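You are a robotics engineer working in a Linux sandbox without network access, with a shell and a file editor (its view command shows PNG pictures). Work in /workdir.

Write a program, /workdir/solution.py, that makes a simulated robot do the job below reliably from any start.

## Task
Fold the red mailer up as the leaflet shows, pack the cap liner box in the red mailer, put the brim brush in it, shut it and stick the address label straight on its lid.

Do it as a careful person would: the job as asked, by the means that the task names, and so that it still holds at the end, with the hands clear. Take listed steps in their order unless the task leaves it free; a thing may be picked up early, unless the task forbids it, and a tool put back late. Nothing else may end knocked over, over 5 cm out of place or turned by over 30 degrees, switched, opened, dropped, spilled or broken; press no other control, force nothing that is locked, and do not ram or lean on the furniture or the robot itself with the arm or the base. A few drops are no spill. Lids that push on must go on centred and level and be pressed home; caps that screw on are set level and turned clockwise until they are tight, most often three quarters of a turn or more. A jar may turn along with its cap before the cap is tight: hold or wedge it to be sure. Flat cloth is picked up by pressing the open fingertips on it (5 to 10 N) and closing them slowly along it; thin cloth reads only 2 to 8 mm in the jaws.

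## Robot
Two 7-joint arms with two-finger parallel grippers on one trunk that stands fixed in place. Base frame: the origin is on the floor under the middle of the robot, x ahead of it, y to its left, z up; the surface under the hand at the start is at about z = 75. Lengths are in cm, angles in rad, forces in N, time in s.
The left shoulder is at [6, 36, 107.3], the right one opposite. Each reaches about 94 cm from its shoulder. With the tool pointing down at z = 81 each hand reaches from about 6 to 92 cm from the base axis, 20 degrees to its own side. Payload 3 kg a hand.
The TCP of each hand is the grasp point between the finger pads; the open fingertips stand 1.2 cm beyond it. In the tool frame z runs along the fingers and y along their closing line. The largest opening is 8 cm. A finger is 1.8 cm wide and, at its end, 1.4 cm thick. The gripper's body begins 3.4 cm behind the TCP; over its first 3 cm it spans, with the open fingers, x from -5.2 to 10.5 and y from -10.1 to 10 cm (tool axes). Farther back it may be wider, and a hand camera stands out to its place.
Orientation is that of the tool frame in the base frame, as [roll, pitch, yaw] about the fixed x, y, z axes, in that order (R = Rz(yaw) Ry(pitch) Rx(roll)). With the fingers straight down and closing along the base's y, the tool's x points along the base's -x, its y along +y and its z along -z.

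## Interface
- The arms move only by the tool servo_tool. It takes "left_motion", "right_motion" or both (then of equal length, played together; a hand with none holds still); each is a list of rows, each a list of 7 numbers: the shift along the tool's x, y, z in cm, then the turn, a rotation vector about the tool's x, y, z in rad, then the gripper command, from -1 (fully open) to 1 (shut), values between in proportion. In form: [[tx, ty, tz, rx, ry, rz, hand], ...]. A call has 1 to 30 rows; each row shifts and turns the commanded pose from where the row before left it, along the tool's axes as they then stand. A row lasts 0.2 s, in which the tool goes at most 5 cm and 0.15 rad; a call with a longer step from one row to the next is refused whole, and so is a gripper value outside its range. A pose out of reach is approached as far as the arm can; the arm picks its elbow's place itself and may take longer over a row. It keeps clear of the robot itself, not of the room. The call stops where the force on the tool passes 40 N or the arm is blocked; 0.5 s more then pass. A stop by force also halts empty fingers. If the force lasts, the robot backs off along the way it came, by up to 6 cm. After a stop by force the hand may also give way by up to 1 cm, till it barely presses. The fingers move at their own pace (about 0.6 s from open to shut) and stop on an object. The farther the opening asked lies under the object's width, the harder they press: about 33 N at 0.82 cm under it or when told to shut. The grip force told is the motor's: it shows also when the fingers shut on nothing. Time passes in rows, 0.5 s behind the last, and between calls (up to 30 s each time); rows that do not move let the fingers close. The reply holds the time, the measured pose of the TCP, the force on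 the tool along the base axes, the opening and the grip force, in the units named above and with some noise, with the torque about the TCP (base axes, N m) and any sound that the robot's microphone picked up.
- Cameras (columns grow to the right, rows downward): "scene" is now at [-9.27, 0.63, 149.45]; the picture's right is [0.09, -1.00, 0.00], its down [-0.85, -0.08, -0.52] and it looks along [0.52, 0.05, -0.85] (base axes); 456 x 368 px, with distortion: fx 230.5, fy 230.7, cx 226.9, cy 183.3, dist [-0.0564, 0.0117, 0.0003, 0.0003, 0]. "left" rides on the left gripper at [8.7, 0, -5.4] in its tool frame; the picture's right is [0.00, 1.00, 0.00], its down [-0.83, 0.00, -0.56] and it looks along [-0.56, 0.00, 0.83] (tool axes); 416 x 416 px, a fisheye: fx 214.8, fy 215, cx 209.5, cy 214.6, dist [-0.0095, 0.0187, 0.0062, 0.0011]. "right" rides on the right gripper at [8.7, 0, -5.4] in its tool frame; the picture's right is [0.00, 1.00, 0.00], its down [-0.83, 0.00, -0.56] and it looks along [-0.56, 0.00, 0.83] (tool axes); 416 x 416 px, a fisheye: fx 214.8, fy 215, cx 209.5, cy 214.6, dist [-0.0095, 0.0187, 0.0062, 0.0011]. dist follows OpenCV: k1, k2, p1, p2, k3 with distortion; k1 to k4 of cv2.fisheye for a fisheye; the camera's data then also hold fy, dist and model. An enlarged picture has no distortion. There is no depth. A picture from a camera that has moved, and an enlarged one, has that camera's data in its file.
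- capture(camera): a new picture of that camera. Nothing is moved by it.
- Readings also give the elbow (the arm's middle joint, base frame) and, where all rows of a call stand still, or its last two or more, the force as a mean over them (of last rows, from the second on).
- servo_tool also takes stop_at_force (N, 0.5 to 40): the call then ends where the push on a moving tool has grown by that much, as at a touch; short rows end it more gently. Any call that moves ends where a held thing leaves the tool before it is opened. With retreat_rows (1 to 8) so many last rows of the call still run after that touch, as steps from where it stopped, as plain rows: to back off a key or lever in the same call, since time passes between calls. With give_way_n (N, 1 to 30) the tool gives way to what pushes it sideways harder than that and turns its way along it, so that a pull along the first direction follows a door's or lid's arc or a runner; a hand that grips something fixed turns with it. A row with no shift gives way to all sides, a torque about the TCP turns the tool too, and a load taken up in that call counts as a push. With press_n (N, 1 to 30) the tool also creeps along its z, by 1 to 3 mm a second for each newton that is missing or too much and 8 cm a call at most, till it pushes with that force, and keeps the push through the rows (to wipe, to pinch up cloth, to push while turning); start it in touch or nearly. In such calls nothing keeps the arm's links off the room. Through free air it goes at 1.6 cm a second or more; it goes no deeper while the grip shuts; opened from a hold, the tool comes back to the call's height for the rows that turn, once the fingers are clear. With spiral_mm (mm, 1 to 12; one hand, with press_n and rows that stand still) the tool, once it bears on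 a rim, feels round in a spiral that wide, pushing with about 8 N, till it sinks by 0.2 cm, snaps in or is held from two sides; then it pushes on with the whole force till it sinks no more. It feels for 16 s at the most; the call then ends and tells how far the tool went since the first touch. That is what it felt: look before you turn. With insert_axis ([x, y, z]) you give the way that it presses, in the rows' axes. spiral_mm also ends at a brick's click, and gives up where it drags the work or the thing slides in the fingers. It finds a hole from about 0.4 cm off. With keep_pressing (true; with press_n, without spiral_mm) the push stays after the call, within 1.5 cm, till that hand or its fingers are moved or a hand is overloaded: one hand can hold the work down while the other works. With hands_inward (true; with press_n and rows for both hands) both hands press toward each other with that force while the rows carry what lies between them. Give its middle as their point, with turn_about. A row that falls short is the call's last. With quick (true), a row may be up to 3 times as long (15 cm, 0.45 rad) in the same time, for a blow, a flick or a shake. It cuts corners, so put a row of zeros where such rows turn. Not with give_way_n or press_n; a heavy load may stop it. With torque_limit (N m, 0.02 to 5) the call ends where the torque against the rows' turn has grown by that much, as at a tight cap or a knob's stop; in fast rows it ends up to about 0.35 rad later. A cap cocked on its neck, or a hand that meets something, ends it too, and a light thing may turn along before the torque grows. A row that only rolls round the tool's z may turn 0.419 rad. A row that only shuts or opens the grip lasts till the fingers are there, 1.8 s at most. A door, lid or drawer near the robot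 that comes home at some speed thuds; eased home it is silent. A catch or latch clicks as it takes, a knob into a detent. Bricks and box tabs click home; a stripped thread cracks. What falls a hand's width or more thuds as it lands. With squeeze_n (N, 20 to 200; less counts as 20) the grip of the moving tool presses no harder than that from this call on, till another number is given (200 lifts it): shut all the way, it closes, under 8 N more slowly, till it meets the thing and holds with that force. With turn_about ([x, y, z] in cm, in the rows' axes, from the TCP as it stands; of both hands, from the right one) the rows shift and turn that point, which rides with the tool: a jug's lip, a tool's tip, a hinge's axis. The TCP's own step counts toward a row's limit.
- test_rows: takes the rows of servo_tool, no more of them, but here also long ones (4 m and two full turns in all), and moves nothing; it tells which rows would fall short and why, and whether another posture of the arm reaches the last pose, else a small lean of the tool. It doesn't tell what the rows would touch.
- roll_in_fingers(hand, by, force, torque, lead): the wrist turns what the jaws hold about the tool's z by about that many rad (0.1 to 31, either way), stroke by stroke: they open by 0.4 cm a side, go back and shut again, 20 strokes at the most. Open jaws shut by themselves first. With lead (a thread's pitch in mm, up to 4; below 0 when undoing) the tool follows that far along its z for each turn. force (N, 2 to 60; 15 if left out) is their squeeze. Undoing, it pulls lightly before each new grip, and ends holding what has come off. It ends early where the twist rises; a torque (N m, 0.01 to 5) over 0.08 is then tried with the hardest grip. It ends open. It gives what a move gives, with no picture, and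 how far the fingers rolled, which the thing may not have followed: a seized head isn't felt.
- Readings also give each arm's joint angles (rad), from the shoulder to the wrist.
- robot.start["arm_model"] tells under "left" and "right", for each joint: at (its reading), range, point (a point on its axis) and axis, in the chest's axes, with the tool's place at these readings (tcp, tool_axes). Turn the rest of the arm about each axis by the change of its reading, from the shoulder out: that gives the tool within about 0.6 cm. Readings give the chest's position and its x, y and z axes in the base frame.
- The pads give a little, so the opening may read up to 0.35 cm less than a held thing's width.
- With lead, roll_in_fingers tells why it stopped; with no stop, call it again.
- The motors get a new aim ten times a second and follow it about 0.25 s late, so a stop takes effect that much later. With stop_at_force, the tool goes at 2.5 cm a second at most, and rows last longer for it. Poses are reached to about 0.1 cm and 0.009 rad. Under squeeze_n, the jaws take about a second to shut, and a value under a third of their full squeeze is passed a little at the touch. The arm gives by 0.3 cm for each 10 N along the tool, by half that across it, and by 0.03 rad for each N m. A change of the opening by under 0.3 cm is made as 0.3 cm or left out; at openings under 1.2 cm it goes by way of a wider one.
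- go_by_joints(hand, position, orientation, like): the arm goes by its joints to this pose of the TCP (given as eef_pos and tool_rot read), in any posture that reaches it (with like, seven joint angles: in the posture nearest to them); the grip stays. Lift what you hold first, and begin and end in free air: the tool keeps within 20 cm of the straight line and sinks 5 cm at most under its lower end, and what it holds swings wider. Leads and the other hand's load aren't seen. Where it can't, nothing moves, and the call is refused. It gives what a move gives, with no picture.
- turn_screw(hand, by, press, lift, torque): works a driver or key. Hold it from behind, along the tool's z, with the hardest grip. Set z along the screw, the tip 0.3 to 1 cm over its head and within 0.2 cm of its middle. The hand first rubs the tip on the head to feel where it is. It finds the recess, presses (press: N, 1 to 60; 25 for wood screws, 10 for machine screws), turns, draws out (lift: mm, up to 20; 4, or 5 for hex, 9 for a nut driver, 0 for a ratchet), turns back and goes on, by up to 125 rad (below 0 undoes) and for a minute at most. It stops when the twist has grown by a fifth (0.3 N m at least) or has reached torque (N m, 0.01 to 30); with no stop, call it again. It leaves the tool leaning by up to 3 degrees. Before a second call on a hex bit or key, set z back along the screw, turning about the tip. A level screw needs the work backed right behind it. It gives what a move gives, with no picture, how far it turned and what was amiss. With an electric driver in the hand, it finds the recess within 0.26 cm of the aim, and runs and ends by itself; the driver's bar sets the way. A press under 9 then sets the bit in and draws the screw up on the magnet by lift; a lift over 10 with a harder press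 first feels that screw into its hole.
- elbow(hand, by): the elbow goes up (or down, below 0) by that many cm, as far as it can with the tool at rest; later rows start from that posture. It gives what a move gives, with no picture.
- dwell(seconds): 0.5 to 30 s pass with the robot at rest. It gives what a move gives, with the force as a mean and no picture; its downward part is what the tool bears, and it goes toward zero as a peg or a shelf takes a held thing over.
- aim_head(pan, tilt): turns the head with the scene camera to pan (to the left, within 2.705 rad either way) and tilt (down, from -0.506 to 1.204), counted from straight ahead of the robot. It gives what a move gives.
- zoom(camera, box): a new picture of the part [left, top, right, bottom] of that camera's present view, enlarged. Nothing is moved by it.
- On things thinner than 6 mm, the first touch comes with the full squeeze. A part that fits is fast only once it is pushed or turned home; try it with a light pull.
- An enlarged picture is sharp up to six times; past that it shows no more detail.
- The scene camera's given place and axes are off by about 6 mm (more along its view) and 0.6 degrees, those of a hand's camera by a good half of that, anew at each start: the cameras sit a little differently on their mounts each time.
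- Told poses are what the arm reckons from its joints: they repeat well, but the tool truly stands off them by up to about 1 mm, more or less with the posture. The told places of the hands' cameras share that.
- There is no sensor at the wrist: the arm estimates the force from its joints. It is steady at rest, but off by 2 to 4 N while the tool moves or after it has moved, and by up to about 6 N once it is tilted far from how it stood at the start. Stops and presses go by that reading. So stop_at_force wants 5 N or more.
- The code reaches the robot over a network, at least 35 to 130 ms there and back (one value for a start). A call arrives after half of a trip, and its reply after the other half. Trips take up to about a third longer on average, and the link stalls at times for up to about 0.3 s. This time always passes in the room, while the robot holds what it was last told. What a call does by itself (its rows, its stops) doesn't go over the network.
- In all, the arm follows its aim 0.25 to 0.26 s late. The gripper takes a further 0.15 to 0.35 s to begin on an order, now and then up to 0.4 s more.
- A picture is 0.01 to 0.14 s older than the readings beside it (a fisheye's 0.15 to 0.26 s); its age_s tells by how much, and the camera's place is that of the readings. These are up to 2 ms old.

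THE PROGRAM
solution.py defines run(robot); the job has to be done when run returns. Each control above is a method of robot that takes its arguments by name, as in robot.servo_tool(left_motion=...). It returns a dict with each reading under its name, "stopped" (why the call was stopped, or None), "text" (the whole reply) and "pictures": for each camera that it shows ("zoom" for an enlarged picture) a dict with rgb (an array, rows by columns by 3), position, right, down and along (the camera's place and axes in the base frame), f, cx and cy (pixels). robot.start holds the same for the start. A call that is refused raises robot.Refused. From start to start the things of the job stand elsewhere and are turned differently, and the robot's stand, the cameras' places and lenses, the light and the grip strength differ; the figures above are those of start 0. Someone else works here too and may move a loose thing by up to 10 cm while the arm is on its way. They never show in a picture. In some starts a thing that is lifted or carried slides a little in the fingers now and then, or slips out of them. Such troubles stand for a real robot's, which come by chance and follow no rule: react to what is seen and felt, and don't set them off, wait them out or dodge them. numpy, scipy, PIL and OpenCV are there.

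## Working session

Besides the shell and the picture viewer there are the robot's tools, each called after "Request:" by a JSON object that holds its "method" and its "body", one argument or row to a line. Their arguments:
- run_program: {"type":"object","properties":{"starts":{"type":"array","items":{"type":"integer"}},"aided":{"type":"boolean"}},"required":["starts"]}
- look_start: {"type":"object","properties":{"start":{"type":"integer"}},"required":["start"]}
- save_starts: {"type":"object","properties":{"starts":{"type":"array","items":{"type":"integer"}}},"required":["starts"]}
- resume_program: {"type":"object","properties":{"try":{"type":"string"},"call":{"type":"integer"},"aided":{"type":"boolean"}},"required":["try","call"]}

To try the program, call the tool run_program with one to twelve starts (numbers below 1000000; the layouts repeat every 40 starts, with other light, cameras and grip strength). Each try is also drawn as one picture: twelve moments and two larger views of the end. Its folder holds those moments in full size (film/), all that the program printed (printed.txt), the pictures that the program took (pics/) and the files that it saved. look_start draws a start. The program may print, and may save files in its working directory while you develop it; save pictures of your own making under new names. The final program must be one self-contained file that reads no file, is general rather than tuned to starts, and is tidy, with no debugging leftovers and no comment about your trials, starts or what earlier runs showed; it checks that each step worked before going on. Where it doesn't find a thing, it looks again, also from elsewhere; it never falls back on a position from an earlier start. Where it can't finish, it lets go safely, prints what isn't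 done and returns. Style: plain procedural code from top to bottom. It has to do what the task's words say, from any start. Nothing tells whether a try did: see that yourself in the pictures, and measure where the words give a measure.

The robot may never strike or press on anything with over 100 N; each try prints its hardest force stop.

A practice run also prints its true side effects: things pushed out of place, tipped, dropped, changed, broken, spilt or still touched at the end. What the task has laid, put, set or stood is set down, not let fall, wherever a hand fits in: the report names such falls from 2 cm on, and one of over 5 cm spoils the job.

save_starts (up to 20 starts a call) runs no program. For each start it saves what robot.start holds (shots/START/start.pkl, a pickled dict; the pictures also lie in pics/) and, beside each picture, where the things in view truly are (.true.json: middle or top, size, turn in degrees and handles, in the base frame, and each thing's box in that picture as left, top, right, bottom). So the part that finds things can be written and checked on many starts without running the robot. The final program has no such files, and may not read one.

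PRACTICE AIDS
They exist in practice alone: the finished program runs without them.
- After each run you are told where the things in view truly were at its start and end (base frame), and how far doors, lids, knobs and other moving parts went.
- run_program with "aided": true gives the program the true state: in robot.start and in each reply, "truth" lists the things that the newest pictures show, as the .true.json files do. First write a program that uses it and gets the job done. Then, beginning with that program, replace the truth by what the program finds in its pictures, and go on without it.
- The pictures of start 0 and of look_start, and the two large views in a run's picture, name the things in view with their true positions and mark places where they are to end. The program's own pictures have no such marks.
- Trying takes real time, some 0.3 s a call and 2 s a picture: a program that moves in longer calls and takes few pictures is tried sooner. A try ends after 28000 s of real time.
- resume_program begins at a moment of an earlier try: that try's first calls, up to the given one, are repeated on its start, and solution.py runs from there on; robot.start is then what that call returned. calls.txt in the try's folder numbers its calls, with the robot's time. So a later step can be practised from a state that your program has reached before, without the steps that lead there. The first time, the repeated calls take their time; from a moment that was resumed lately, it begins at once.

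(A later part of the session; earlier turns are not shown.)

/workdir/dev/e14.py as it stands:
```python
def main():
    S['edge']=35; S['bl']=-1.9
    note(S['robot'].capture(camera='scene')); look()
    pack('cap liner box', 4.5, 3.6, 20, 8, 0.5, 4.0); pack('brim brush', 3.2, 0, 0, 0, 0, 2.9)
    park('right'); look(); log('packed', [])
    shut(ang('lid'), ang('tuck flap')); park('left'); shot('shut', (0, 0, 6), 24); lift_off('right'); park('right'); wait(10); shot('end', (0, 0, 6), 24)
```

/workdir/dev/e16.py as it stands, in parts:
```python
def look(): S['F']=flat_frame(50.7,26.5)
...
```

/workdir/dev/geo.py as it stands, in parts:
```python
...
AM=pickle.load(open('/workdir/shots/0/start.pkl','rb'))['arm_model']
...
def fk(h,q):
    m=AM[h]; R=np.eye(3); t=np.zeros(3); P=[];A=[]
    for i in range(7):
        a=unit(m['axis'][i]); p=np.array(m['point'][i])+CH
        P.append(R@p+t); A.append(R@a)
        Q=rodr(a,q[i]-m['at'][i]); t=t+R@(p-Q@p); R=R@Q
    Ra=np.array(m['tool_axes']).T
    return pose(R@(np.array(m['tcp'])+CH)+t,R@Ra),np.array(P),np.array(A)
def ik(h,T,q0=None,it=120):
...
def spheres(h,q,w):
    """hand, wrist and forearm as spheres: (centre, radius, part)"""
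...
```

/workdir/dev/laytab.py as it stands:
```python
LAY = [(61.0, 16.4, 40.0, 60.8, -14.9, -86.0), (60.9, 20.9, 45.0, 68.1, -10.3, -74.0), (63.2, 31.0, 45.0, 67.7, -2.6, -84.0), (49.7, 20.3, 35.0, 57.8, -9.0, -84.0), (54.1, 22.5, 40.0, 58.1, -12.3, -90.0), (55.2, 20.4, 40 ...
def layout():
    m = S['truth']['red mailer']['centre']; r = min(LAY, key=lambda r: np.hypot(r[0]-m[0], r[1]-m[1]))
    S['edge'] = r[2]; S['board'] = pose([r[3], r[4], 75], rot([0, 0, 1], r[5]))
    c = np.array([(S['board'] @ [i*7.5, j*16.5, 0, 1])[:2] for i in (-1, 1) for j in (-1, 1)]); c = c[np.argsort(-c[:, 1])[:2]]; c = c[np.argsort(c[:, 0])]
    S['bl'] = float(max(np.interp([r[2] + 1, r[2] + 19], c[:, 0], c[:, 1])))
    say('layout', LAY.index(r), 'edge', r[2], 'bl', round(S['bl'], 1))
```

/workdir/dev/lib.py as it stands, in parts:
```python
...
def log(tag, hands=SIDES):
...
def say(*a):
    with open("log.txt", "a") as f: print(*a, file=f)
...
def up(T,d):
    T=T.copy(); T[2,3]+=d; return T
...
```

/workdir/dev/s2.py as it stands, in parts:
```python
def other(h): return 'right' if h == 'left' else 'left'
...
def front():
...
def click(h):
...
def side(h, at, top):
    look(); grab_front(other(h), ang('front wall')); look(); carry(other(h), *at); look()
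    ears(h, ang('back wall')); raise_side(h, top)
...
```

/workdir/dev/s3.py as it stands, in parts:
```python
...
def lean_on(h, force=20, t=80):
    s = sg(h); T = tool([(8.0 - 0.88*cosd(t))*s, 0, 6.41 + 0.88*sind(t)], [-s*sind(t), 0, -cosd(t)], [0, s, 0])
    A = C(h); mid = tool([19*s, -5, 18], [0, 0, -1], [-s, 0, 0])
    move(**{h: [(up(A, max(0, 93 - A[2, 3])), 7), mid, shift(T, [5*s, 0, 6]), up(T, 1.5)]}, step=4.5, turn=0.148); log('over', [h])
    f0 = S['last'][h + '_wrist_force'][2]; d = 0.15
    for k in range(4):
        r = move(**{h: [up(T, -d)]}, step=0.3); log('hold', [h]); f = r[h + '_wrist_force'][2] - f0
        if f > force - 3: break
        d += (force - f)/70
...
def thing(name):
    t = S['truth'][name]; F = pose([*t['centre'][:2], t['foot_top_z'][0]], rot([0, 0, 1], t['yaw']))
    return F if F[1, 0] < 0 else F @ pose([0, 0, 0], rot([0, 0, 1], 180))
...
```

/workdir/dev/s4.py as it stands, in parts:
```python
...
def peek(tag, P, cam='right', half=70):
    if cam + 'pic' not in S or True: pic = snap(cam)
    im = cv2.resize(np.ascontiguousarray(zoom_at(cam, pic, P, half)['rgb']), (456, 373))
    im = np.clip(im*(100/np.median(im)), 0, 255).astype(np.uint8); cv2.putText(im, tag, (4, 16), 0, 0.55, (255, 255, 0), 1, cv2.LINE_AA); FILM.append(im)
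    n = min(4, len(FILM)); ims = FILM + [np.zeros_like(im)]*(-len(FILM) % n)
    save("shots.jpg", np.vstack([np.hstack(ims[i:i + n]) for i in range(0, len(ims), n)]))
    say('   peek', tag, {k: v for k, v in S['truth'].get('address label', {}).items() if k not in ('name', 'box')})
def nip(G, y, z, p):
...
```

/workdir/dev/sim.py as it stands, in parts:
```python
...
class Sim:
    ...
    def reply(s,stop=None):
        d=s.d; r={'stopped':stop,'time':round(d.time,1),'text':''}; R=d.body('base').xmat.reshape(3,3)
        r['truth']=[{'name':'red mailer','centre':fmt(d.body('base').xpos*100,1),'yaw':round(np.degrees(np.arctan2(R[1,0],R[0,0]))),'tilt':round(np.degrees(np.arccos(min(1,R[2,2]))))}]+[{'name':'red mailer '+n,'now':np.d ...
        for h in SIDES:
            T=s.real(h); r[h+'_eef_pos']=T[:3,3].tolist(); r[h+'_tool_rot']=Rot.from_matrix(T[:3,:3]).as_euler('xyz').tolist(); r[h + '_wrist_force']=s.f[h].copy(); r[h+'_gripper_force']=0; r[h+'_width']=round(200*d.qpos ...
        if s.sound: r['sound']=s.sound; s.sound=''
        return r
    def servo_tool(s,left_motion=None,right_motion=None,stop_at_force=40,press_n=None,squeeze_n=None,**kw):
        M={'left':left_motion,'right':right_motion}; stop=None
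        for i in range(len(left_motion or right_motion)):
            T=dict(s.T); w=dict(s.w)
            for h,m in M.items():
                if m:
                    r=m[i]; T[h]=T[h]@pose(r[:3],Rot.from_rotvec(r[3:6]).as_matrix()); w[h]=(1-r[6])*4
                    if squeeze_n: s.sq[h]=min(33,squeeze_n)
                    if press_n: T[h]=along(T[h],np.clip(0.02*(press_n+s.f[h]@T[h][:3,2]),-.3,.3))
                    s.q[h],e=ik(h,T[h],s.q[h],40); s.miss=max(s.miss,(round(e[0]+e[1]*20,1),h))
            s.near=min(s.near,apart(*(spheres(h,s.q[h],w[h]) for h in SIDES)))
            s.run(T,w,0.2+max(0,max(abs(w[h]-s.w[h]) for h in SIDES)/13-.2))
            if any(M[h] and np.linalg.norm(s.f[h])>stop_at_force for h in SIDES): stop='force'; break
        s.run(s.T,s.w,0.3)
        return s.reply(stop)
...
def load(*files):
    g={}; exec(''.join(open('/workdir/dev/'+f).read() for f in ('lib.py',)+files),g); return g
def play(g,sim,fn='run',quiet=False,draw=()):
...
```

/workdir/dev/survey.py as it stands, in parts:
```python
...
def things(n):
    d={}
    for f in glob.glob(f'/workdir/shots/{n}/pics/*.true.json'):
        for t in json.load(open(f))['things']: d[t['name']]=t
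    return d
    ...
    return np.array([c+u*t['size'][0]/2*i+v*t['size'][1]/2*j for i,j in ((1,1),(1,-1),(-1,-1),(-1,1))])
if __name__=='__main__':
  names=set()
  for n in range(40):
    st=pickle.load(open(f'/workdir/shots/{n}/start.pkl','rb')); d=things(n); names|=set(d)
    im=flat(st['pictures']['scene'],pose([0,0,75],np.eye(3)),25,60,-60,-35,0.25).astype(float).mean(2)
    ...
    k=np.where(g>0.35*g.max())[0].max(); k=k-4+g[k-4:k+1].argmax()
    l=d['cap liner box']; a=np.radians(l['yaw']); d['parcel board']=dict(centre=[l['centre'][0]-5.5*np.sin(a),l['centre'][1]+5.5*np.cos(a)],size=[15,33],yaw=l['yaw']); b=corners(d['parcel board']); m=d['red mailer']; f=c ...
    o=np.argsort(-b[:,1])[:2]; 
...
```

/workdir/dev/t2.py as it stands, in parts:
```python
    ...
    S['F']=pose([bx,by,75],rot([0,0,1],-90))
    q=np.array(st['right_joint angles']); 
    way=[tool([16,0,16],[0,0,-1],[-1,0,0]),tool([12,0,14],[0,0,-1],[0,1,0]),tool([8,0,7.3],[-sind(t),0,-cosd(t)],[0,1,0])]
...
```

View /workdir/m.png

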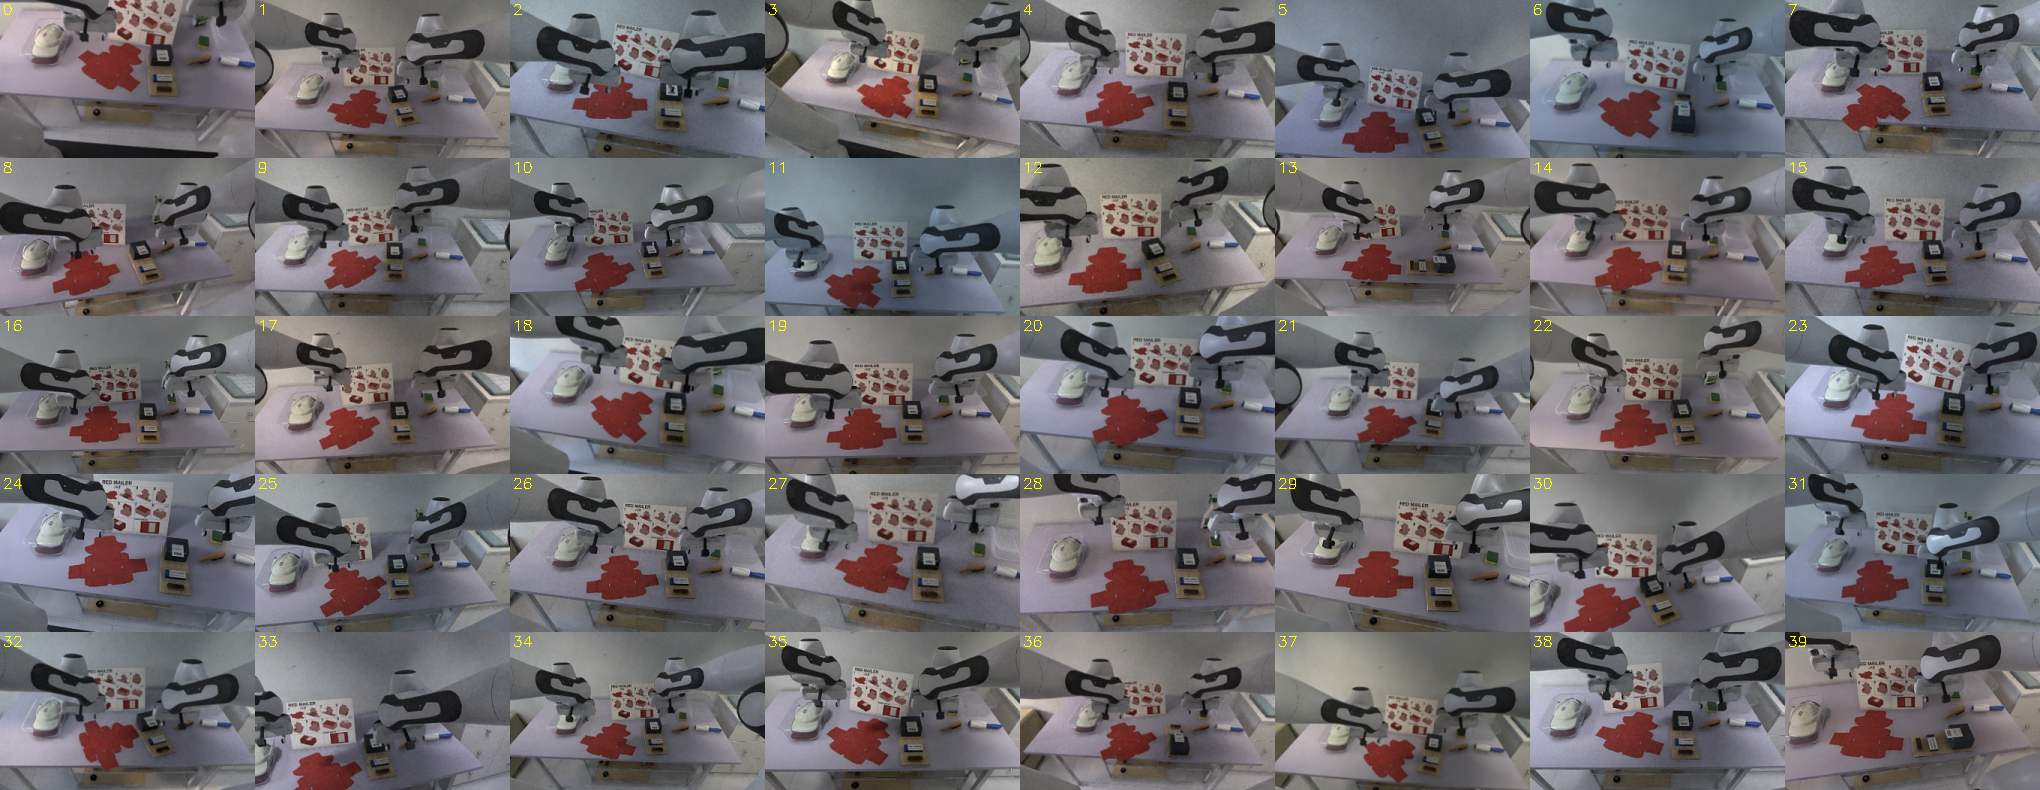

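```bash
mkdir -p /workdir/src; cd /workdir/src; cat > a_core.py <<'E'
"""Fold the red mailer, pack the liner box and the brush, shut it and label it.

Lengths are in cm and angles in degrees unless they go to the robot. The mailer's
frame lies on the table under the middle of its base: x to the right as seen from
its front wall, y toward its lid, z up.
"""
import re

import cv2
import numpy as np
from scipy.spatial.transform import Rotation

TABLE = 75.0
HANDS = ("left", "right")
SIGN = {"left": -1, "right": 1}
OTHER = {"left": "right", "right": "left"}
SHOULDER = {"left": np.array([6.0, 36.0]), "right": np.array([6.0, -36.0])}
DOWN = (0, 0, -1)

S = {}  # the robot, the state of its hands and what is known about the scene


class Setback(Exception):
    """A step went wrong, and may be tried again from a fresh look."""


class Unfinished(Exception):
    """The job cannot be carried on."""


# ---------------------------------------------------------------- geometry

def sind(a):
    return np.sin(np.radians(a))


def cosd(a):
    return np.cos(np.radians(a))


def unit(v):
    return np.asarray(v, float) / np.linalg.norm(v)


def spin(axis, angle):
    return Rotation.from_rotvec(unit(axis) * np.radians(angle)).as_matrix()


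def pose(place, axes=np.eye(3)):
    T = np.eye(4)
    T[:3, :3], T[:3, 3] = axes, place
    return T


def level(x, y, yaw, z=TABLE):
    return pose([x, y, z], spin([0, 0, 1], yaw))


def yaw_of(T):
    return np.degrees(np.arctan2(T[1, 0], T[0, 0]))


def apply(T, points):
    return np.asarray(points, float) @ T[:3, :3].T + T[:3, 3]


def between(A, B, share):
    twist = Rotation.from_matrix(A[:3, :3].T @ B[:3, :3]).as_rotvec()
    return pose(A[:3, 3] + share * (B[:3, 3] - A[:3, 3]),
                A[:3, :3] @ Rotation.from_rotvec(share * twist).as_matrix())


def gap(A, B):
    """Distance (cm) and turn (rad) between two poses."""
    return (np.linalg.norm(A[:3, 3] - B[:3, 3]),
            Rotation.from_matrix(A[:3, :3].T @ B[:3, :3]).magnitude())


def tool(tips, along, closing, frame=None):
    """Tool pose from the fingertips' place, the fingers' direction and their closing line.

    All are given in the mailer's frame unless another is named. The hand's camera
    comes to lie on the side of closing x along.
    """
    z = unit(along)
    x = unit(np.cross(closing, z))
    T = pose(np.asarray(tips, float) - 1.2 * z, np.column_stack([x, np.cross(z, x), z]))
    return (S["mailer"] if frame is None else frame) @ T


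def raised(T, height):
    return pose([0, 0, height]) @ T


def shifted(T, offset):
    """T moved along the mailer's axes."""
    return pose(S["mailer"][:3, :3] @ offset) @ T


def drawn_back(T, length):
    return T @ pose([0, 0, -length])


def leaned(T, angle):
    """T turned about the fingertips so that the wrist goes toward the camera's side."""
    return T @ pose([0, 0, 1.2], spin([0, 1, 0], -angle)) @ pose([0, 0, -1.2])


# ---------------------------------------------------------------- moving the hands

def read(reply):
    for hand in HANDS:
        axes = Rotation.from_euler("xyz", reply[hand + "_tool_rot"]).as_matrix()
        S["at"][hand] = pose(reply[hand + "_eef_pos"], axes)
        S["force"][hand] = np.array(reply[hand + "_wrist_force"], float)
        S["width"][hand] = reply[hand + "_width"]
    S["last"] = reply  #dev
    return reply["text"]


def aim(hand):
    return S["aim"][hand]


def wait(seconds):
    read(S["robot"].dwell(seconds=seconds))


def into_rows(ways, step, turn):
    """Cuts the hands' ways into equally many (pose, opening) rows."""
    last = {hand: (aim(hand), S["opening"][hand]) for hand in ways}
    rows = {hand: [] for hand in ways}
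    for i in range(max(map(len, ways.values()))):
        goal = {}
        for hand, way in ways.items():
            point = way[min(i, len(way) - 1)]
            goal[hand] = point if isinstance(point, tuple) else (point, last[hand][1])
        size = max(max(np.divide(gap(last[hand][0], goal[hand][0]), (step, turn))) for hand in ways)
        count = max(1, int(np.ceil(size - 1e-6)))
        for hand in ways:
            (A, a), (B, b) = last[hand], goal[hand]
            rows[hand] += [(between(A, B, k / count), a + (b - a) * k / count) for k in range(1, count + 1)]
        last = goal
    return rows


def move(ways, step=4.0, turn=0.145, **options):
    """Takes each hand named along its list of poses or (pose, opening) pairs.

    step and turn are the most it does in one row. Returns the robot's words.
    """
    words, stops = "", 0
    while True:
        rows = into_rows(ways, step, turn)
        motions = {}
        for hand in rows:
            motions[hand + "_motion"] = []
            for T, opening in rows[hand][:30]:
                D = np.linalg.inv(aim(hand)) @ T
                grip = np.clip(1 - opening / 4, -1, 1)
                row = [*D[:3, 3], *Rotation.from_matrix(D[:3, :3]).as_rotvec(), grip]
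                motions[hand + "_motion"].append([float(v) for v in row])
                S["aim"][hand], S["opening"][hand] = T, opening
        reply = S["robot"].servo_tool(**motions, **options)
        words += read(reply)
        heard(reply)  #dev
        missed = False
        for hand in rows:
            off, askew = gap(S["at"][hand], aim(hand))
            load = np.linalg.norm(S["force"][hand])
            give = 0.09 * load if load > 4 else 0.03 * load
            short = any(key.startswith(hand + " hand") for key in reply)
            if reply["stopped"] or short or off > 0.15 + give or askew > 0.02 + 0.004 * load:
                if not reply["stopped"]: say(f"  drift {hand} {off:.2f} {askew:.3f} f{load:.0f} t={reply['time']}")  #dev
                S["aim"][hand] = S["at"][hand]
            missed |= short and (off > 1 + give or askew > 0.1)
        done = 30
        if reply["stopped"]:
            stops += 1
            row = re.search(r"row (\d+)", reply["stopped"])
            done = int(row.group(1)) - 1 if row else 0
        if stops > 1 or missed:
            raise Setback("a hand could not go its way")
        ways = {hand: rows[hand][done:] for hand in rows}
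        if not any(ways.values()):
            return words


def go(hand, *way, **options):
    return move({hand: list(way)}, **options)


def jaws(hand, opening, rows=1, **options):
    go(hand, *[(aim(hand), opening)] * rows, **options)


def travel(hand, T, opening, lift=3.0):
    """Up, over and down to T; a long turn goes with the camera toward the robot."""
    A = aim(hand)
    height = max(A[2, 3], T[2, 3]) + lift
    way = [raised(A, height - A[2, 3]), raised(T, height - T[2, 3]), T]
    if gap(A, T)[1] > 1.9:
        way.insert(1, tool([*(A[:2, 3] + T[:2, 3]) / 2, height - 1.2], DOWN, [0, 1, 0], np.eye(4)))
    go(hand, *[(P, opening) for P in way], step=4.5)


def lift_off(hand, height):
    go(hand, *[raised(aim(hand), z) for z in (0.4, 0.9, 1.8, height)], step=3)


def let_go(hand, opening=3.0):
    jaws(hand, opening)
    go(hand, drawn_back(aim(hand), 5), step=3)


def parked(hand, y=-5, z=21):
    """Beside the mailer and above it, with the camera looking in at it."""
    s = SIGN[hand]
    return tool([19 * s, y, z], DOWN, [0, -s, 0])


def park(*hands):
    move({hand: [raised(aim(hand), 4), parked(hand)] for hand in hands})

E
cat > c_fold.py <<'E'

# ---------------------------------------------------------------- the flat blank

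def spot(name):
    """Where the mailer stands for a stage: near the table's edge and clear of the board."""
    edge, board = S["edge"], S["board"]
    far = np.interp(np.hypot(edge - 6, board + 36), [44, 58], [0, 1])  # how hard it is for the right hand to reach
    return level(*{
        "flat": (edge + 7.5, board + 24, -90),
        "swing": (max(edge + 7.5 - 5.5 * far, 44), board + 24, -90 - 32 * far),
        "crease": (max(edge + 6.5, 44), board + 26, -90 + 20 * np.interp(edge, [38, 46], [0, 1])),
        "right": (max(edge + 6.5, 46), board + 32, -90),
        "left": (max(edge + 6.5, 52), board + 19, -90),
        "erect": (max(edge + 6.5, 50), board + 27, -90),
    }[name])


def in_corner(hand, frame, midway, corner):
    """Shut fingers standing on the table in a corner of the blank's outline, camera outward."""
    outward = midway[:3, :3].T @ [0, -SIGN[hand], 0]
    k = int(abs(outward[1]) > abs(outward[0]))
    camera = np.eye(3)[k] * np.sign(outward[k])
    half = np.array([1.3, 1.75] if k == 0 else [1.75, 1.3])
    return tool([*(corner + np.sign(corner) * half), 0.1], DOWN, np.cross(DOWN, camera), frame)


def plan_slide(goal):
    """The best ways for two hands that cage the blank and take it toward goal."""
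    start, plans = S["mailer"], []
    pairs = (((-12.55, 5.07), (12.55, -5.07)), ((12.55, 5.07), (-12.55, -5.07)),
             ((-7.2, 19.9), (12.55, -5.07)), ((7.2, 19.9), (-12.55, -5.07)))
    for share in (1, 0.7, 0.5, 0.35, 0.2):
        end = pose(goal[:3, 3], between(start, goal, share)[:3, :3])
        frames = [between(start, end, u) for u in np.linspace(0, 1, 7)]
        for corners in pairs + tuple(pair[::-1] for pair in pairs):
            ways = {hand: [in_corner(hand, F, frames[3], np.array(corner)) for F in frames]
                    for hand, corner in zip(HANDS, corners)}
            reach = max(np.linalg.norm(T[:2, 3] - SHOULDER[hand]) for hand in HANDS for T in ways[hand])
            apart = min(L[1, 3] - R[1, 3] for L, R in zip(*ways.values()))
            body = np.vstack([apply(T, [[11.5, 0, 0], [0, 10.5, 0], [0, -10.5, 0]]) for T in ways["left"]])
            astray = np.minimum(body[:, 0] - S["edge"] - 16, body[:, 1] - S["board"] - 47).max()
            score = (share - 0.2 * max(astray, 0) - 0.5 * max(reach - 77, 0) - 0.1 * max(12 - apart, 0)
                     + 0.001 * (apart - reach) - 0.03 * (max(y for _, y in corners) > 10))
            plans.append((score, ways, end))
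    return max(plans, key=lambda plan: plan[0])[1:]


def slide_to_edge():
    """Slides the blank till its front wall stands out over the table's edge."""
    goal = spot("flat")
    for _ in range(8):
        off, askew = gap(S["mailer"], goal)
        log("at", [])  #dev
        if abs(S["mailer"][0, 3] - goal[0, 3]) < 0.9 and off < 1.6 and askew < 0.1:
            return
        ways, end = plan_slide(goal)
        move({hand: [(raised(aim(hand), 1), 0), raised(ways[hand][0], 14)] for hand in HANDS})
        before = S["mailer"]
        look()
        if gap(before, S["mailer"])[0] < 0.5:
            move({hand: [raised(ways[hand][0], z) for z in (6, 1.5, 0.7, 0.35, 0.15, 0)] for hand in HANDS})
            move(ways, step=1.2, turn=0.08)
            S["mailer"] = end
            move({hand: [raised(aim(hand), z) for z in (1, 16)] for hand in HANDS})
            look()
    raise Setback("the blank does not slide into place")


def hold_down(hand, x, y, lean, opening, depth):
    """Presses the fingertips on a flat panel, the wrist leaning outward."""
    s = SIGN[hand]
    T = tool([x, y, 0.3 + 0.75 * sind(lean)], [-s * sind(lean), 0, -cosd(lean)], [0, -s, 0])
    travel(hand, raised(T, 0.6), opening)
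    go(hand, raised(T, -depth), step=0.3)
    log("hold", [hand])  #dev


def on_front(hand, angle, radius, tilt=None, off=0.0):
    """Fingertips astride the front wall, radius from its hinge, camera outward."""
    s = SIGN[hand]
    tilt = 90 - angle if tilt is None else tilt
    across = np.array([0, cosd(tilt), sind(tilt)])
    tips = np.array([5.5 * s, -4.9 - radius * cosd(angle), 0.15 + radius * sind(angle)])
    return tool(tips + off * across, [0, sind(tilt), -cosd(tilt)], -s * across)


def check_card_held(hand):
    if not 0.12 < S["width"][hand] < 0.6:
        raise Setback("the card is not in the fingers")


def lift_front():
    """Turns the overhanging front wall up with the lower finger and pinches it."""
    def under(angle):
        opening = np.interp(angle, [0, 30, 60], [5.6, 3.6, 1.6])
        T = on_front("right", angle, 6.1, 30, opening / 2 - 0.15)
        return drawn_back(T, -np.interp(angle, [30, 60], [2.0, 2.5])), opening

    hold_down("left", -6, 4.3, 17, 8, 0.7)
    outside = shifted(under(0)[0], [0, -2.5, 0])
    travel("right", outside, 5.6, 0)
    go("right", under(-3), step=2)
    go("right", *map(under, range(0, 66, 5)), step=1)
    go("right", (on_front("right", 62, 3.6), 1.6))
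    jaws("right", 0, 2)
    log("pinch", ["right"])  #dev
    check_card_held("right")
    S["fold"]["front"] = 62
    lift_off("left", 3)


def carry(hand, goal):
    """Moves the mailer by the wall that the hand holds."""
    T = goal @ np.linalg.inv(S["mailer"]) @ aim(hand)
    if max(np.divide(gap(S["mailer"], goal), (1.0, 0.05))) > 1:
        go(hand, raised(aim(hand), 0.8), raised(T, 0.8), T, step=1.5, turn=0.08)
        S["mailer"] = goal
    log("carried", [hand])  #dev
    check_card_held(hand)


def swing_base():
    """Creases the back hinge by swinging the base over the lid, which is held down."""
    def swung(angle):
        hinge = S["mailer"] @ pose([0, 4.9, 0.15])
        turn = hinge @ pose([0, 0, 0], spin([1, 0, 0], -angle)) @ np.linalg.inv(hinge)
        return turn @ on_front("right", max(62 - angle, 20), 3.6)

    go("left", raised(aim("left"), 5))
    carry("right", spot("swing"))
    hold_down("left", -10, 16.2, 20, 1.5, 0.65)
    go("right", *map(swung, [*np.linspace(0, 104, 13), 104, *np.linspace(104, 57, 6)]), step=1.5)
    log("swung")  #dev
    lift_off("left", 3)
    go("left", shifted(aim("left"), [-5, 0, 16]), parked("left", 8, 25))
    go("right", *map(swung, np.linspace(57, 0, 7)), step=1.5)
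    go("right", *[on_front("right", a, 3.6) for a in (62, 75, 90, 100, 108, 100, 90, 75, 62)], step=1.5)
    S["fold"].update(front=58, back=50)
    carry("right", spot("crease"))
    let_go("right")
    park("right", "left")


def post(y, z, side, lean=0.0, x=1.5):
    """Open fingers side by side along x, their leading edge at (y, z), the camera trailing."""
    along = np.array([0, -side * sind(lean), -cosd(lean)])
    camera = np.array([0, side * cosd(lean), -sind(lean)])
    return tool(np.array([x, y, z]) + 0.85 * camera, along, np.cross(along, camera))


def post_on_wall(angle, radius, side, lean=0.0):
    """The post against the outside of the front (side -1) or back (side 1) wall."""
    give = np.interp(angle, [100, 140], [0, 0.15])
    return post(side * (4.9 + radius * cosd(angle) + 0.15 * sind(angle)),
                0.15 + radius * sind(angle) - 0.15 * cosd(angle) - give, side, lean)


def crease_front(top):
    way = [post(-11, 3.6, -1), post(-8, 4.4, -1), post(-6, 5.5, -1)]
    way += [post_on_wall(a, np.interp(a, [90, 130], [5.5, 5]), -1) for a in np.linspace(90, top, 10)]
    go("left", (shifted(way[0], [-8, -1, 12]), 7), raised(way[0], 6), way[0])
    go("left", *way, step=1)
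    log("F")  #dev
    wait(6)
    go("left", *way[:2:-1], post(-8, 5.5, -1), post(-8, 14, -1, 0, -6), step=1.5)
    go("left", parked("left", 0))
    S["fold"]["front"] = 85


def crease_back(top):
    """Pushes the lid over to the front from behind, then presses the back wall itself."""
    def arc(angle, radius=18.5):
        lean = np.interp(angle, [20, 60, 100, 135], [12, 20, 20, 0])
        return post(4.9 + radius * cosd(angle), radius * sind(angle), 1, lean, -0.5)

    start = post(24.3, 9.3, 1, 12, -0.5)
    low = [post_on_wall(a, 5.2, 1, np.interp(a, [110, 135], [10, 0])) for a in np.linspace(112, top, 7)]
    go("left", (shifted(start, [-10, -2, 17]), 7), shifted(start, [0, 0, 8]), start)
    go("left", *map(arc, np.linspace(30, 118, 10)), step=3)
    go("left", arc(116, 12), low[0], step=2)
    go("left", *low, step=1)
    log("B")  #dev
    wait(4)
    go("left", *low[::-1], arc(108, 12), arc(100), arc(85), post(14, 18, 1, 20, -0.5), post(15, 25, 1, 5, -4), step=2)
    go("left", parked("left", 5, 25), parked("left"))
    S["fold"]["back"] = 85


def raise_front_and_back():
    slide_to_edge()
    lift_front()
    swing_base()
    look("front", "back")
    hold_down("right", 15, 0, 12, 7, 0.75)
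    crease_front(149)
    crease_back(149)
    lift_off("right", 3)
    park("right")
    look("front", "back")


# ---------------------------------------------------------------- ears and side walls

def grab_front(hand):
    """Pinches the front wall near one end and sets it upright."""
    def at(angle, radius=4.1):
        return leaned(on_front(hand, angle, radius), 20)

    angle = S["fold"]["front"]
    go(hand, (raised(at(angle, 8), 5), 3.5), at(angle, 8))
    go(hand, at(angle), step=2)
    jaws(hand, 0, 3)
    check_card_held(hand)
    go(hand, at((angle + 90) / 2), at(90), raised(at(90), -0.2), step=1)
    S["fold"]["front"] = 90
    log("grab", [hand])  #dev


def one_finger(hand, tip, lean, bearing):
    """One finger's end at tip, the wrist leaning outward, or to the front by bearing."""
    s = SIGN[hand]
    out = np.array([s * cosd(bearing), -sind(bearing), 0])
    across = np.array([s * sind(bearing), cosd(bearing), 0])
    return tool(tip + 4.7 * across, -out * sind(lean) - [0, 0, cosd(lean)], [out[1], -out[0], 0])


def fold_ears(hand, top=146):
    """Folds both ears of one side well past square, so that they spring back to it."""
    s = SIGN[hand]

    def behind(angle, end, radius, height):
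        tip = [s * (8 + radius * cosd(angle) + 1.13 * sind(angle)), end * (1.13 * cosd(angle) - radius * sind(angle)), height]
        wall = S["fold"]["back" if end > 0 else "front"]
        return spin([1, 0, 0], end * (wall - 90)) @ tip + [0, 4.9 * end, 0.15]

    def at_back_ear(angle):
        radius, height, lean, bearing = (np.interp(angle, [-12, 5, 20, 35, 50, 70, 100, 130], values) for values in (
            [3.8, 3.8, 3.8, 3.7, 3.5, 3.3, 3.3, 3.3], [4, 4, 4, 4, 3.9, 3.7, 3.4, 3.2],
            [40, 39, 36, 33, 29, 25, 22, 20], [33, 50, 62, 75, 85, 90, 90, 90]))
        return one_finger(hand, behind(angle, 1, radius, height), lean, bearing)

    angles = np.linspace(-20, top, 13)
    way = [one_finger(hand, behind(a, -1, 3.3, 3.2), 5, 90) for a in angles]
    travel(hand, shifted(way[0], [2 * s, 0, 0]), 8, 0)
    go(hand, *way, step=1.5)
    wait(4)
    go(hand, *way[-2:-6:-1], shifted(way[-6], [3 * s, 0, 1]), step=1.5)
    way = [at_back_ear(a) for a in angles]
    go(hand, shifted(way[0], [2.6 * s, -5, 1.5]), shifted(way[0], [2.6 * s, 0, 0.5]), step=3)
    go(hand, *way, step=1.5)
    wait(4)
    go(hand, *way[-2:-6:-1], shifted(way[-6], [4 * s, -1, 1]), step=1.5)
    S["fold"].update({hand + " front ear": 85, hand + " back ear": 85})
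    log("ears", [hand])  #dev


def astride(hand, x, z, opening, lean=0.0, pad=1):
    """Closing across a side wall, camera to the front.

    (x, z) is the end of the inner finger's pad, the outer one's (pad -1) or their middle (pad 0).
    """
    s = SIGN[hand]
    out = np.array([s * cosd(lean), 0, -sind(lean)])
    tips = np.array([s * x, -1.2, z]) + pad * out * opening / 2
    return tool(tips, [-s * sind(lean), 0, -cosd(lean)], -s * out), opening


def raise_side(hand, top):
    """Gets a finger under the side wall while the other hand lifts the mailer, and bends it up."""
    def under(angle):
        lean, inset = np.interp(angle, [45, 88], [40, 8]), np.interp(angle, [45, 70], [1.5, 2.2])
        return astride(hand, 8.32 + 12.75 * cosd(angle) - inset * sind(lean), 0.15 + 12.75 * sind(angle) - inset * cosd(lean),
                       np.interp(angle, [45, 88], [8, 4]), lean, -1)

    holder = OTHER[hand]
    held = aim(holder)
    travel(hand, astride(hand, 23, 4, 8, 40, -1)[0], 8)
    move({hand: [astride(hand, 23, 1.25, 8, 40, -1)], holder: [raised(held, 5.5)]}, step=1.2)
    go(hand, astride(hand, 19.9, 1.25, 8, 40, -1), step=1.5)
    go(holder, held, step=1)
    go(hand, *map(under, np.linspace(12, top, 9)), step=2)
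    log("raised", [hand])  #dev
    low = 0.55 * top - 16
    go(hand, *map(under, np.linspace(top, low + 6, 5)), shifted(under(low)[0], [3 * SIGN[hand], 0, 0]), step=2.5)
    S["fold"][hand + " outer"] = 0.55 * top - 5


def nudge_back(hand):
    """Tips the lid forward, so that the back wall springs back to upright."""
    s = SIGN[hand]

    def at(y, z, opening):
        return tool([4.5 * s, y, z], DOWN, [0, -s, 0]), opening

    go(hand, (shifted(raised(aim(hand), TABLE + 25 - aim(hand)[2, 3]), [0, 3, 0]), 8), at(10.5, 24, 8), at(10.5, 17.5, 8))
    go(hand, at(5, 18, 4), at(2, 18, 4), step=1.5)
    go(hand, at(6.5, 18, 8), at(6.5, 24, 8), parked(hand), step=3)


def roll_side(hand):
    """Pushes the side wall upright and rolls its inner half over the ears, between the jaws."""
    angle = S["fold"][hand + " outer"]
    x, z = 8.32 + 13.1 * cosd(angle), np.clip(12.7 * sind(angle) - 2.0, 1.6, 4.6)
    travel(hand, *astride(hand, max(x, 19.7) + 1.5, z, 4, 15), 0)
    go(hand, astride(hand, 19.7, z, 4, 15), astride(hand, 19, 5.3, 5, 15), astride(hand, 17.5, 7, 8, 15),
       astride(hand, 15, 8.3, 8, 10), astride(hand, 12, 9, 8, 5), astride(hand, 9, 9.3, 8), astride(hand, 7, 9, 8), step=1.5)
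    go(hand, astride(hand, 5.5, 8.2, 8), astride(hand, 4.8, 6.5, 8), step=1)
    go(hand, astride(hand, 4.6, 5, 7), astride(hand, 5, 3.6, 5), astride(hand, 5.8, 3.2, 2.7), step=0.7)
    S["fold"].update({hand + " " + part: 90 for part in ("outer", "top", "inner")})
    log("cage", [hand])  #dev


def latch_side(hand):
    """Squeezes the rolled wall to its thickness and presses it down till its tabs click."""
    def at(z, opening):
        return astride(hand, 7.75, z, opening, pad=0)

    clicked = False
    go(hand, at(2.5, 2.5), at(2.4, 1.3), step=0.4)
    for opening, z in ((1.02, 1.4), (0.96, 1.3), (1.06, 1.25)):
        go(hand, at(2.25, 1.6), at(2.25, 1.6))
        jaws(hand, opening, 3)
        clicked = "click" in go(hand, *[at(z, opening)] * 4, step=0.15)
        log("press", [hand])  #dev
        if clicked:
            break
        go(hand, at(2.25, opening), step=0.3)
    go(hand, at(2.2, 1.3), at(2.6, 3.5), at(9, 3.5), step=1.5)
    return clicked


def lid_frame(lid):
    """x along the lid's hinge, y along the lid, z toward its inside."""
    back = S["fold"]["back"]
    return S["mailer"] @ pose([0, 4.9 + 6.1 * cosd(back), 0.15 + 6.1 * sind(back)], spin([1, 0, 0], back + lid))


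def on_tuck(hand, lid, tuck):
    s = SIGN[hand]
    out = np.array([0, cosd(tuck), sind(tuck)])
    T = tool([3.6 * s, 9.46, 0] + 3.3 * out, -out, s * np.cross([1, 0, 0], out), lid_frame(lid))
    return leaned(T, 24)


def pinch_tuck(hand):
    T = on_tuck(hand, S["fold"]["lid"], S["fold"]["tuck"])
    go(hand, (raised(aim(hand), max(TABLE + 26 - aim(hand)[2, 3], 0)), 6), drawn_back(T, 6))
    go(hand, T, step=2)
    jaws(hand, 0, 4)
    log("tuck", [hand])  #dev
    check_card_held(hand)


def erect_sides():
    grab_front("left")
    look()
    carry("left", spot("right"))
    park("right")
    look("back")
    fold_ears("right")
    raise_side("right", 58)
    park("right")
    let_go("left")
    park("left")
    look("front", "back", "right front ear", "right back ear", "right outer")

    grab_front("right")
    look()
    carry("right", spot("left"))
    park("left")
    look("back")
    fold_ears("left")
    raise_side("left", 70)
    nudge_back("left")
    look("back", "left front ear", "left back ear", "left outer")
    roll_side("left")
    say("CLICK", latch_side("left"))  #dev
    park("left")
    carry("right", spot("erect"))
    let_go("right")
    park("right", "left")
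    look("back", "lid", "right outer")

    pinch_tuck("left")
    look("right outer")
    roll_side("right")
    say("CLICK", latch_side("right"))  #dev
    park("right")
    look("back", "lid")


# ---------------------------------------------------------------- the lid

def crease_wing(hand, top=158):
    s = SIGN[hand]
    frame = lid_frame(S["fold"]["lid"])

    def behind(angle):
        lean, dip = np.interp(angle, [30, 100], [45, 35]), np.interp(angle, [-10, 40, 150], [0, 15, 28])
        along = spin([1, 0, 0], dip) @ [-s * sind(lean), -cosd(lean), 0]
        axes = tool([0, 0, 0], along, [-1, 0, 0], np.eye(4))[:3, :3]
        normal = np.array([s * sind(angle), 0, -cosd(angle)])
        clear = 0.15 + 0.85 * abs(normal @ axes[:, 0]) + 1.3 * abs(normal @ axes[:, 1])
        return tool([s * (7.2 + 4 * cosd(angle)), 5.6, 4 * sind(angle)] + clear * normal, along, [-1, 0, 0], frame)

    way = [behind(a) for a in np.linspace(-25, top, 13)]
    travel(hand, shifted(way[0], [3 * s, 0, 3]), 0, 2)
    go(hand, *way, step=1.2)
    log("wing")  #dev
    wait(4)
    go(hand, *way[:5:-1], shifted(way[6], [4 * s, 0, 3]), step=1.5)
    S["fold"][hand + " wing"] = 90


def hold_side(force=20):
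    """Lays the right fingers on the right wall's top and bears down on it."""
    T = tool([7.9, 0, 7.28], [-sind(80), 0, -cosd(80)], [0, 1, 0])
    go("right", (raised(aim("right"), max(TABLE + 18 - aim("right")[2, 3], 0)), 7),
       tool([21, -5, 18], DOWN, [-1, 0, 0]), shifted(T, [6, 0, 5]), raised(T, 1.5))
    free, depth = S["force"]["right"][2], 0.25
    for _ in range(5):
        go("right", raised(T, -depth), step=0.3)
        load = S["force"]["right"][2] - free
        if load > force - 4:
            log("hold", ["right"])  #dev
            return
        depth += (force - load) / 70
    raise Setback("the side wall is not under the fingers")


def leave_side():
    A = aim("right")
    go("right", raised(A, 0.5), raised(A, 1.5), shifted(A, [6, 0, 7]), tool([21, -5, 18], DOWN, [-1, 0, 0]), parked("right"))


def prepare_lid():
    """Folds the wings and the tuck, and bends the lid back out of the way."""
    crease_wing("right")
    park("right")
    let_go("left", 5)
    park("left")
    look("lid", "right wing")
    pinch_tuck("right")
    crease_wing("left")
    let_go("right", 5)
    park("left", "right")
    look("lid", "left wing", "right wing")
    hold_side()
    pinch_tuck("left")
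    go("left", *[on_tuck("left", -a, a) for a in (*np.linspace(0, 110, 12), *np.linspace(100, 62, 5))], step=1.5)
    S["fold"].update(lid=-59, tuck=55)
    let_go("left", 5)
    go("left", parked("left", 10, 24), parked("left"))
    leave_side()
    look("lid", "tuck")


def shut_lid():
    """Brings the lid over with the tuck bent in between the open jaws, and presses it home."""
    def point(lid, y, z):
        return apply(np.linalg.inv(S["mailer"]) @ lid_frame(lid), [0.5, y, z])

    def tuck_face(lid, tuck, radius):
        return point(lid, 9.46 + radius * cosd(tuck) + 0.15 * sind(tuck), radius * sind(tuck) - 0.15 * cosd(tuck))

    def straddle(front_pad, tilt, opening, off=0.0):
        across = np.array([0, cosd(tilt), sind(tilt)])
        return tool(front_pad + (off + opening / 2) * across, [0, sind(tilt), -cosd(tilt)], across), opening

    def pushing(lid, tuck, radius=4.6, opening=3.0):
        return straddle(tuck_face(lid, tuck, radius), -15, opening, 1.35 if lid + tuck < 75 else 0)

    def squeezing(lid, tuck, on_lid):
        pad = tuck_face(lid, tuck, 3.25)
        span = point(lid, on_lid, -0.15) - pad
        return straddle(pad, np.degrees(np.arctan2(span[2], span[1])), np.linalg.norm(span))

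    def pressing(lid, on_lid=4.7, tilt=0, opening=7.5):
        return straddle(point(lid, on_lid, -0.15), tilt, opening, -opening)

    lid, tuck = S["fold"]["lid"], S["fold"]["tuck"]
    hold_side()
    travel("left", *pushing(lid, tuck - 25), 5)
    go("left", pushing(lid, tuck), pushing(-48, 72), pushing(-35, 82), pushing(-20, 86, 4.6, 3.5),
       pushing(-8, 86, 3.3, 5), pushing(8, 90, 3.3, 5), step=1.2)
    go("left", squeezing(22, 98, 7), squeezing(34, 108, 5.2), squeezing(45, 119, 4.4), step=0.7)
    go("left", squeezing(52, 122, 4), squeezing(58, 120, 3.8), squeezing(65, 113, 3.8), step=0.4)
    log("l65")  #dev
    go("left", pressing(67, 4, 8, 7), pressing(74, 4.7, 3), step=0.7)
    go("left", pressing(80), pressing(85), pressing(90), raised(pressing(92)[0], -0.3), step=0.25)
    log("press")  #dev
    S["fold"].update(lid=91, tuck=89)
    lift_off("left", 6)
    park("left")
    leave_side()
    look("lid")
E
cat > d_pack.py <<'E'


# ---------------------------------------------------------------- packing

def hand_points(opening):
    """Points on the outside of a gripper and its camera, in the tool's frame."""
    points = [(x, y, z) for x in (-2.2, 0, 2.2) for y in np.linspace(-10.2, 10.2, 11) for z in (-3.5, -6, -9)]
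    points += [(x, y, z) for x in (7.4, 9.4, 11.4) for y in (-2.1, 2.1) for z in (-4.6, -8.2)]
    points += [(-5.2, y, z) for y in (-1.6, 1.6) for z in (-5, -8.5)]
    points += [(x, s * (opening / 2 + y), z) for x in (-0.9, 0.9) for s in (-1, 1) for y, z in ((0, 1.2), (1.4, 1.2), (2.6, -2.4))]
    return np.array(points)


def room(T, opening, blocks):
    """How near a hand that comes in along its fingers to T gets to any (frame, size) block."""
    points = np.vstack([apply(drawn_back(T, d), hand_points(opening)) for d in (0, 1, 2, 3.5, 5)])
    nearest = np.inf
    for frame, size in blocks:
        outside = np.abs(apply(np.linalg.inv(frame), points)) - np.array(size) / 2
        nearest = min(nearest, np.where(outside.max(1) > 0, np.linalg.norm(outside.clip(0), axis=1), outside.max(1)).min())
    return nearest


def plan_pick(name, packed):
    """The hand and the grasp that keep best clear of the other things and within reach."""
    length, width, height = SIZE[name]
    end, slant = (3.8, 21) if name == "liner" else (0, 0)
    blocks = [(raised(S[other], -SIZE[other][2] / 2), SIZE[other]) for other in ("liner", "brush") if other not in (name, *packed)]
    blocks += [(S["label"] @ pose([0, 4.0, -3.75]), (12, 11.8, 7.5)), (S["label"] @ pose([0, -1.5, -0.3]), (10.5, 0.9, 0.6)),
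               (S["label"], SIZE["label"]), (S["mailer"] @ pose([0, 0, 3.2]), (17, 10.2, 6.4))]
    plans = []
    for hand in HANDS:
        for flip in (0, 180):
            foot = S[name] @ pose([0, 0, -height], spin([0, 0, 1], flip))
            natural = foot[:2, 0] @ unit([-1, -SIGN[hand]])
            for tilt in (0, -5, 5, -10, 10):
                lowest = (width / 2 + 2.35) * abs(sind(tilt)) + 0.9 * sind(slant)
                along = spin([1, 0, 0], tilt) @ [-sind(slant), 0, -cosd(slant)]
                T = tool([end, -0.05 * tilt, max(0.25 + lowest, 0.7)], along, spin([1, 0, 0], tilt) @ [0, -1, 0], foot)
                wrist = drawn_back(T, 20)[:2, 3]
                over = apply(S["mailer"], [SIGN[hand] * end, -2, 0])[:2]
                reach = max(np.linalg.norm(place - SHOULDER[hand]) for place in (wrist, over))
                score = (min(room(T, width + 2, blocks), 1.2) - 0.02 * abs(tilt) - 0.02 * reach
                         - 0.5 * max(reach - 77, 0) - 10 * max(-0.1 - natural, 0))
                plans.append((score, hand, T, end))
    say("plan", name, [(round(p[0], 2), p[1]) for p in sorted(plans, key=lambda plan: -plan[0])[:3]])  #dev
    return max(plans, key=lambda plan: plan[0])[1:]


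def pack(name, packed, height):
    """Takes a thing across its width and sets it down in the mailer with the fingertips at height."""
    width = SIZE[name][1]
    hand, T, end = plan_pick(name, packed)
    s = SIGN[hand]
    go(OTHER[hand], tool([SIGN[OTHER[hand]] * 24, -4, 26], DOWN, [0, s, 0]) if hand == "right" else
       tool([S["edge"] + 4, S["board"] - 42, TABLE + 28], DOWN, [-1, 0, 0], np.eye(4)))
    travel(hand, drawn_back(T, 12), width + 2, 0)
    look_at(name, hand)
    go(hand, drawn_back(T, 4), step=3)
    go(hand, T, step=1.2)
    jaws(hand, 0, 6, squeeze_n=20)
    log("gripped", [hand])  #dev
    go(hand, drawn_back(T, 3), drawn_back(T, 11), step=2)
    goal = tool([s * end, 0.35, height], [0, sind(7), -cosd(7)], [0, -s, 0])
    travel(hand, drawn_back(goal, 9), 0, 1)
    look()
    go(hand, goal, step=1)
    log("down", [hand])  #dev
    jaws(hand, width + 0.6, 4, squeeze_n=200)
    go(hand, drawn_back(goal, 9), step=1.5)
    S[name] = S["mailer"] @ pose([0, 0.35, 2.0 if name == "liner" else 3.8])
    park(hand)
    look()


# ---------------------------------------------------------------- the label

def nipping(frame, y, z):
    """Fingertips at (0, y, z) of frame, pointing along its y and down, one above the other."""
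    return tool([0, y, z], [0, cosd(32), -sind(32)], [0, -sind(32), -cosd(32)], frame)


def take_label():
    """Pinches the end that stands out from the feeder and peels the label off."""
    label = S["label"]
    go("right", (raised(aim("right"), max(TABLE + 24 - aim("right")[2, 3], 0)), 3.5), nipping(label, -9, 11))
    go("right", nipping(label, -7, 0.5))
    look_at("label", "right")
    go("right", nipping(label, -2.75, 0.5), step=1)
    jaws("right", 0, 4)
    go("right", *[nipping(label, y, z) for y, z in ((-2.6, 1.2), (-2.3, 2.5), (-1.9, 4), (-1.9, 6))], step=0.6)
    go("right", nipping(label, -4, 12), step=2)


def stick_label():
    """Rolls the label onto the lid from its far end, pins it, lets go and presses it on."""
    target = S["mailer"] @ pose([2.7, 0.17, 6.4])

    def laid(length):
        free = 7 - length
        slope = 32 + 5 * free / 7
        return nipping(target, 4.25 - length - free * cosd(slope), free * sind(slope))

    def dab(x, y, z):
        out = unit([-1, 1, 0])
        return tool([x, y, z + 0.41 + 0.035 * (y - 3)], -out * sind(28) - [0, 0, cosd(28)], [out[1], -out[0], 0])

    go("right", raised(laid(0), 7), step=3)
    look()
    go("right", raised(laid(0), 1), step=2)
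    go("right", *map(laid, (0, 1.5, 3, 4.5)), step=0.4)
    travel("left", dab(2.2, 3, 7.4), 0, 2)
    go("left", dab(2.2, 3, 6.0), step=0.3)
    log("pin")  #dev
    held = aim("right")
    go("right", (shifted(held, [0, 0.3, 0.5]), 1.2))
    go("right", shifted(held, [0, -3.5, 0.5]), step=0.4)
    go("right", shifted(held, [8, -6, 8]))
    for y in (3.6, 2.2, 0.8, -0.6, -2, -3.2):
        go("left", raised(aim("left"), 1.2), dab(2.7, y, 7.2), dab(2.7, y, 6.4), dab(2.7, y, 6.0), step=1)
        log("dab", ["left"])  #dev
    lift_off("left", 6)
    park("left", "right")
    look()


# ---------------------------------------------------------------- the job

def run(robot):
    S.update(robot=robot, at={}, force={}, width={})
    read(robot.start)
    S.update(aim=dict(S["at"]), opening=dict(S["width"]))
    survey()
    raise_front_and_back()
    erect_sides()
    prepare_lid()
    pack("liner", (), 4.0)
    pack("brush", ("liner",), 2.9)
    shut_lid()
    take_label()
    stick_label()
E
cat > dry.py <<'E'
"""kinematic dry run over layouts: reach, arm-arm distance, clearance from the things"""
import sys; sys.path.insert(0,'/workdir/dev')
import geo, pickle, numpy as np
from survey import things
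from laytab import LAY
def load(*files):
    g={}; exec(''.join(open('/workdir/src/'+f).read() for f in files),g); return g
class Dry:
    def __init__(s,n,g):
        s.g=g; s.start=pickle.load(open(f'/workdir/shots/{n}/start.pkl','rb')); s.H=g['HANDS']
        s.q={h:np.array(s.start[h+'_joint angles']) for h in s.H}; s.T={h:geo.fk(h,s.q[h])[0] for h in s.H}; s.w={h:8 for h in s.H}; s.t=0; s.rep={}; s.start=s.reply(); s.skip=False
    def reply(s):
        r={'stopped':None,'time':round(s.t,1),'text':'click'}
        for h in s.H:
            r[h+'_eef_pos']=s.T[h][:3,3].tolist(); r[h+'_tool_rot']=geo.Rot.from_matrix(s.T[h][:3,:3]).as_euler('xyz').tolist(); r[h+'_width']=max(s.w[h],0.3)
            r[h+'_wrist_force']=[0,0,20 if s.T[h][2,3]<82.4 and abs(s.T[h][2,2])<0.3 else 0]
        return r
    def put(s,kind,val,what):
        f=sys._getframe(); 
        while f.f_code.co_name in ('put','servo_tool','move','go','jaws','travel','park','lift_off','let_go','carry','hold_down'): 
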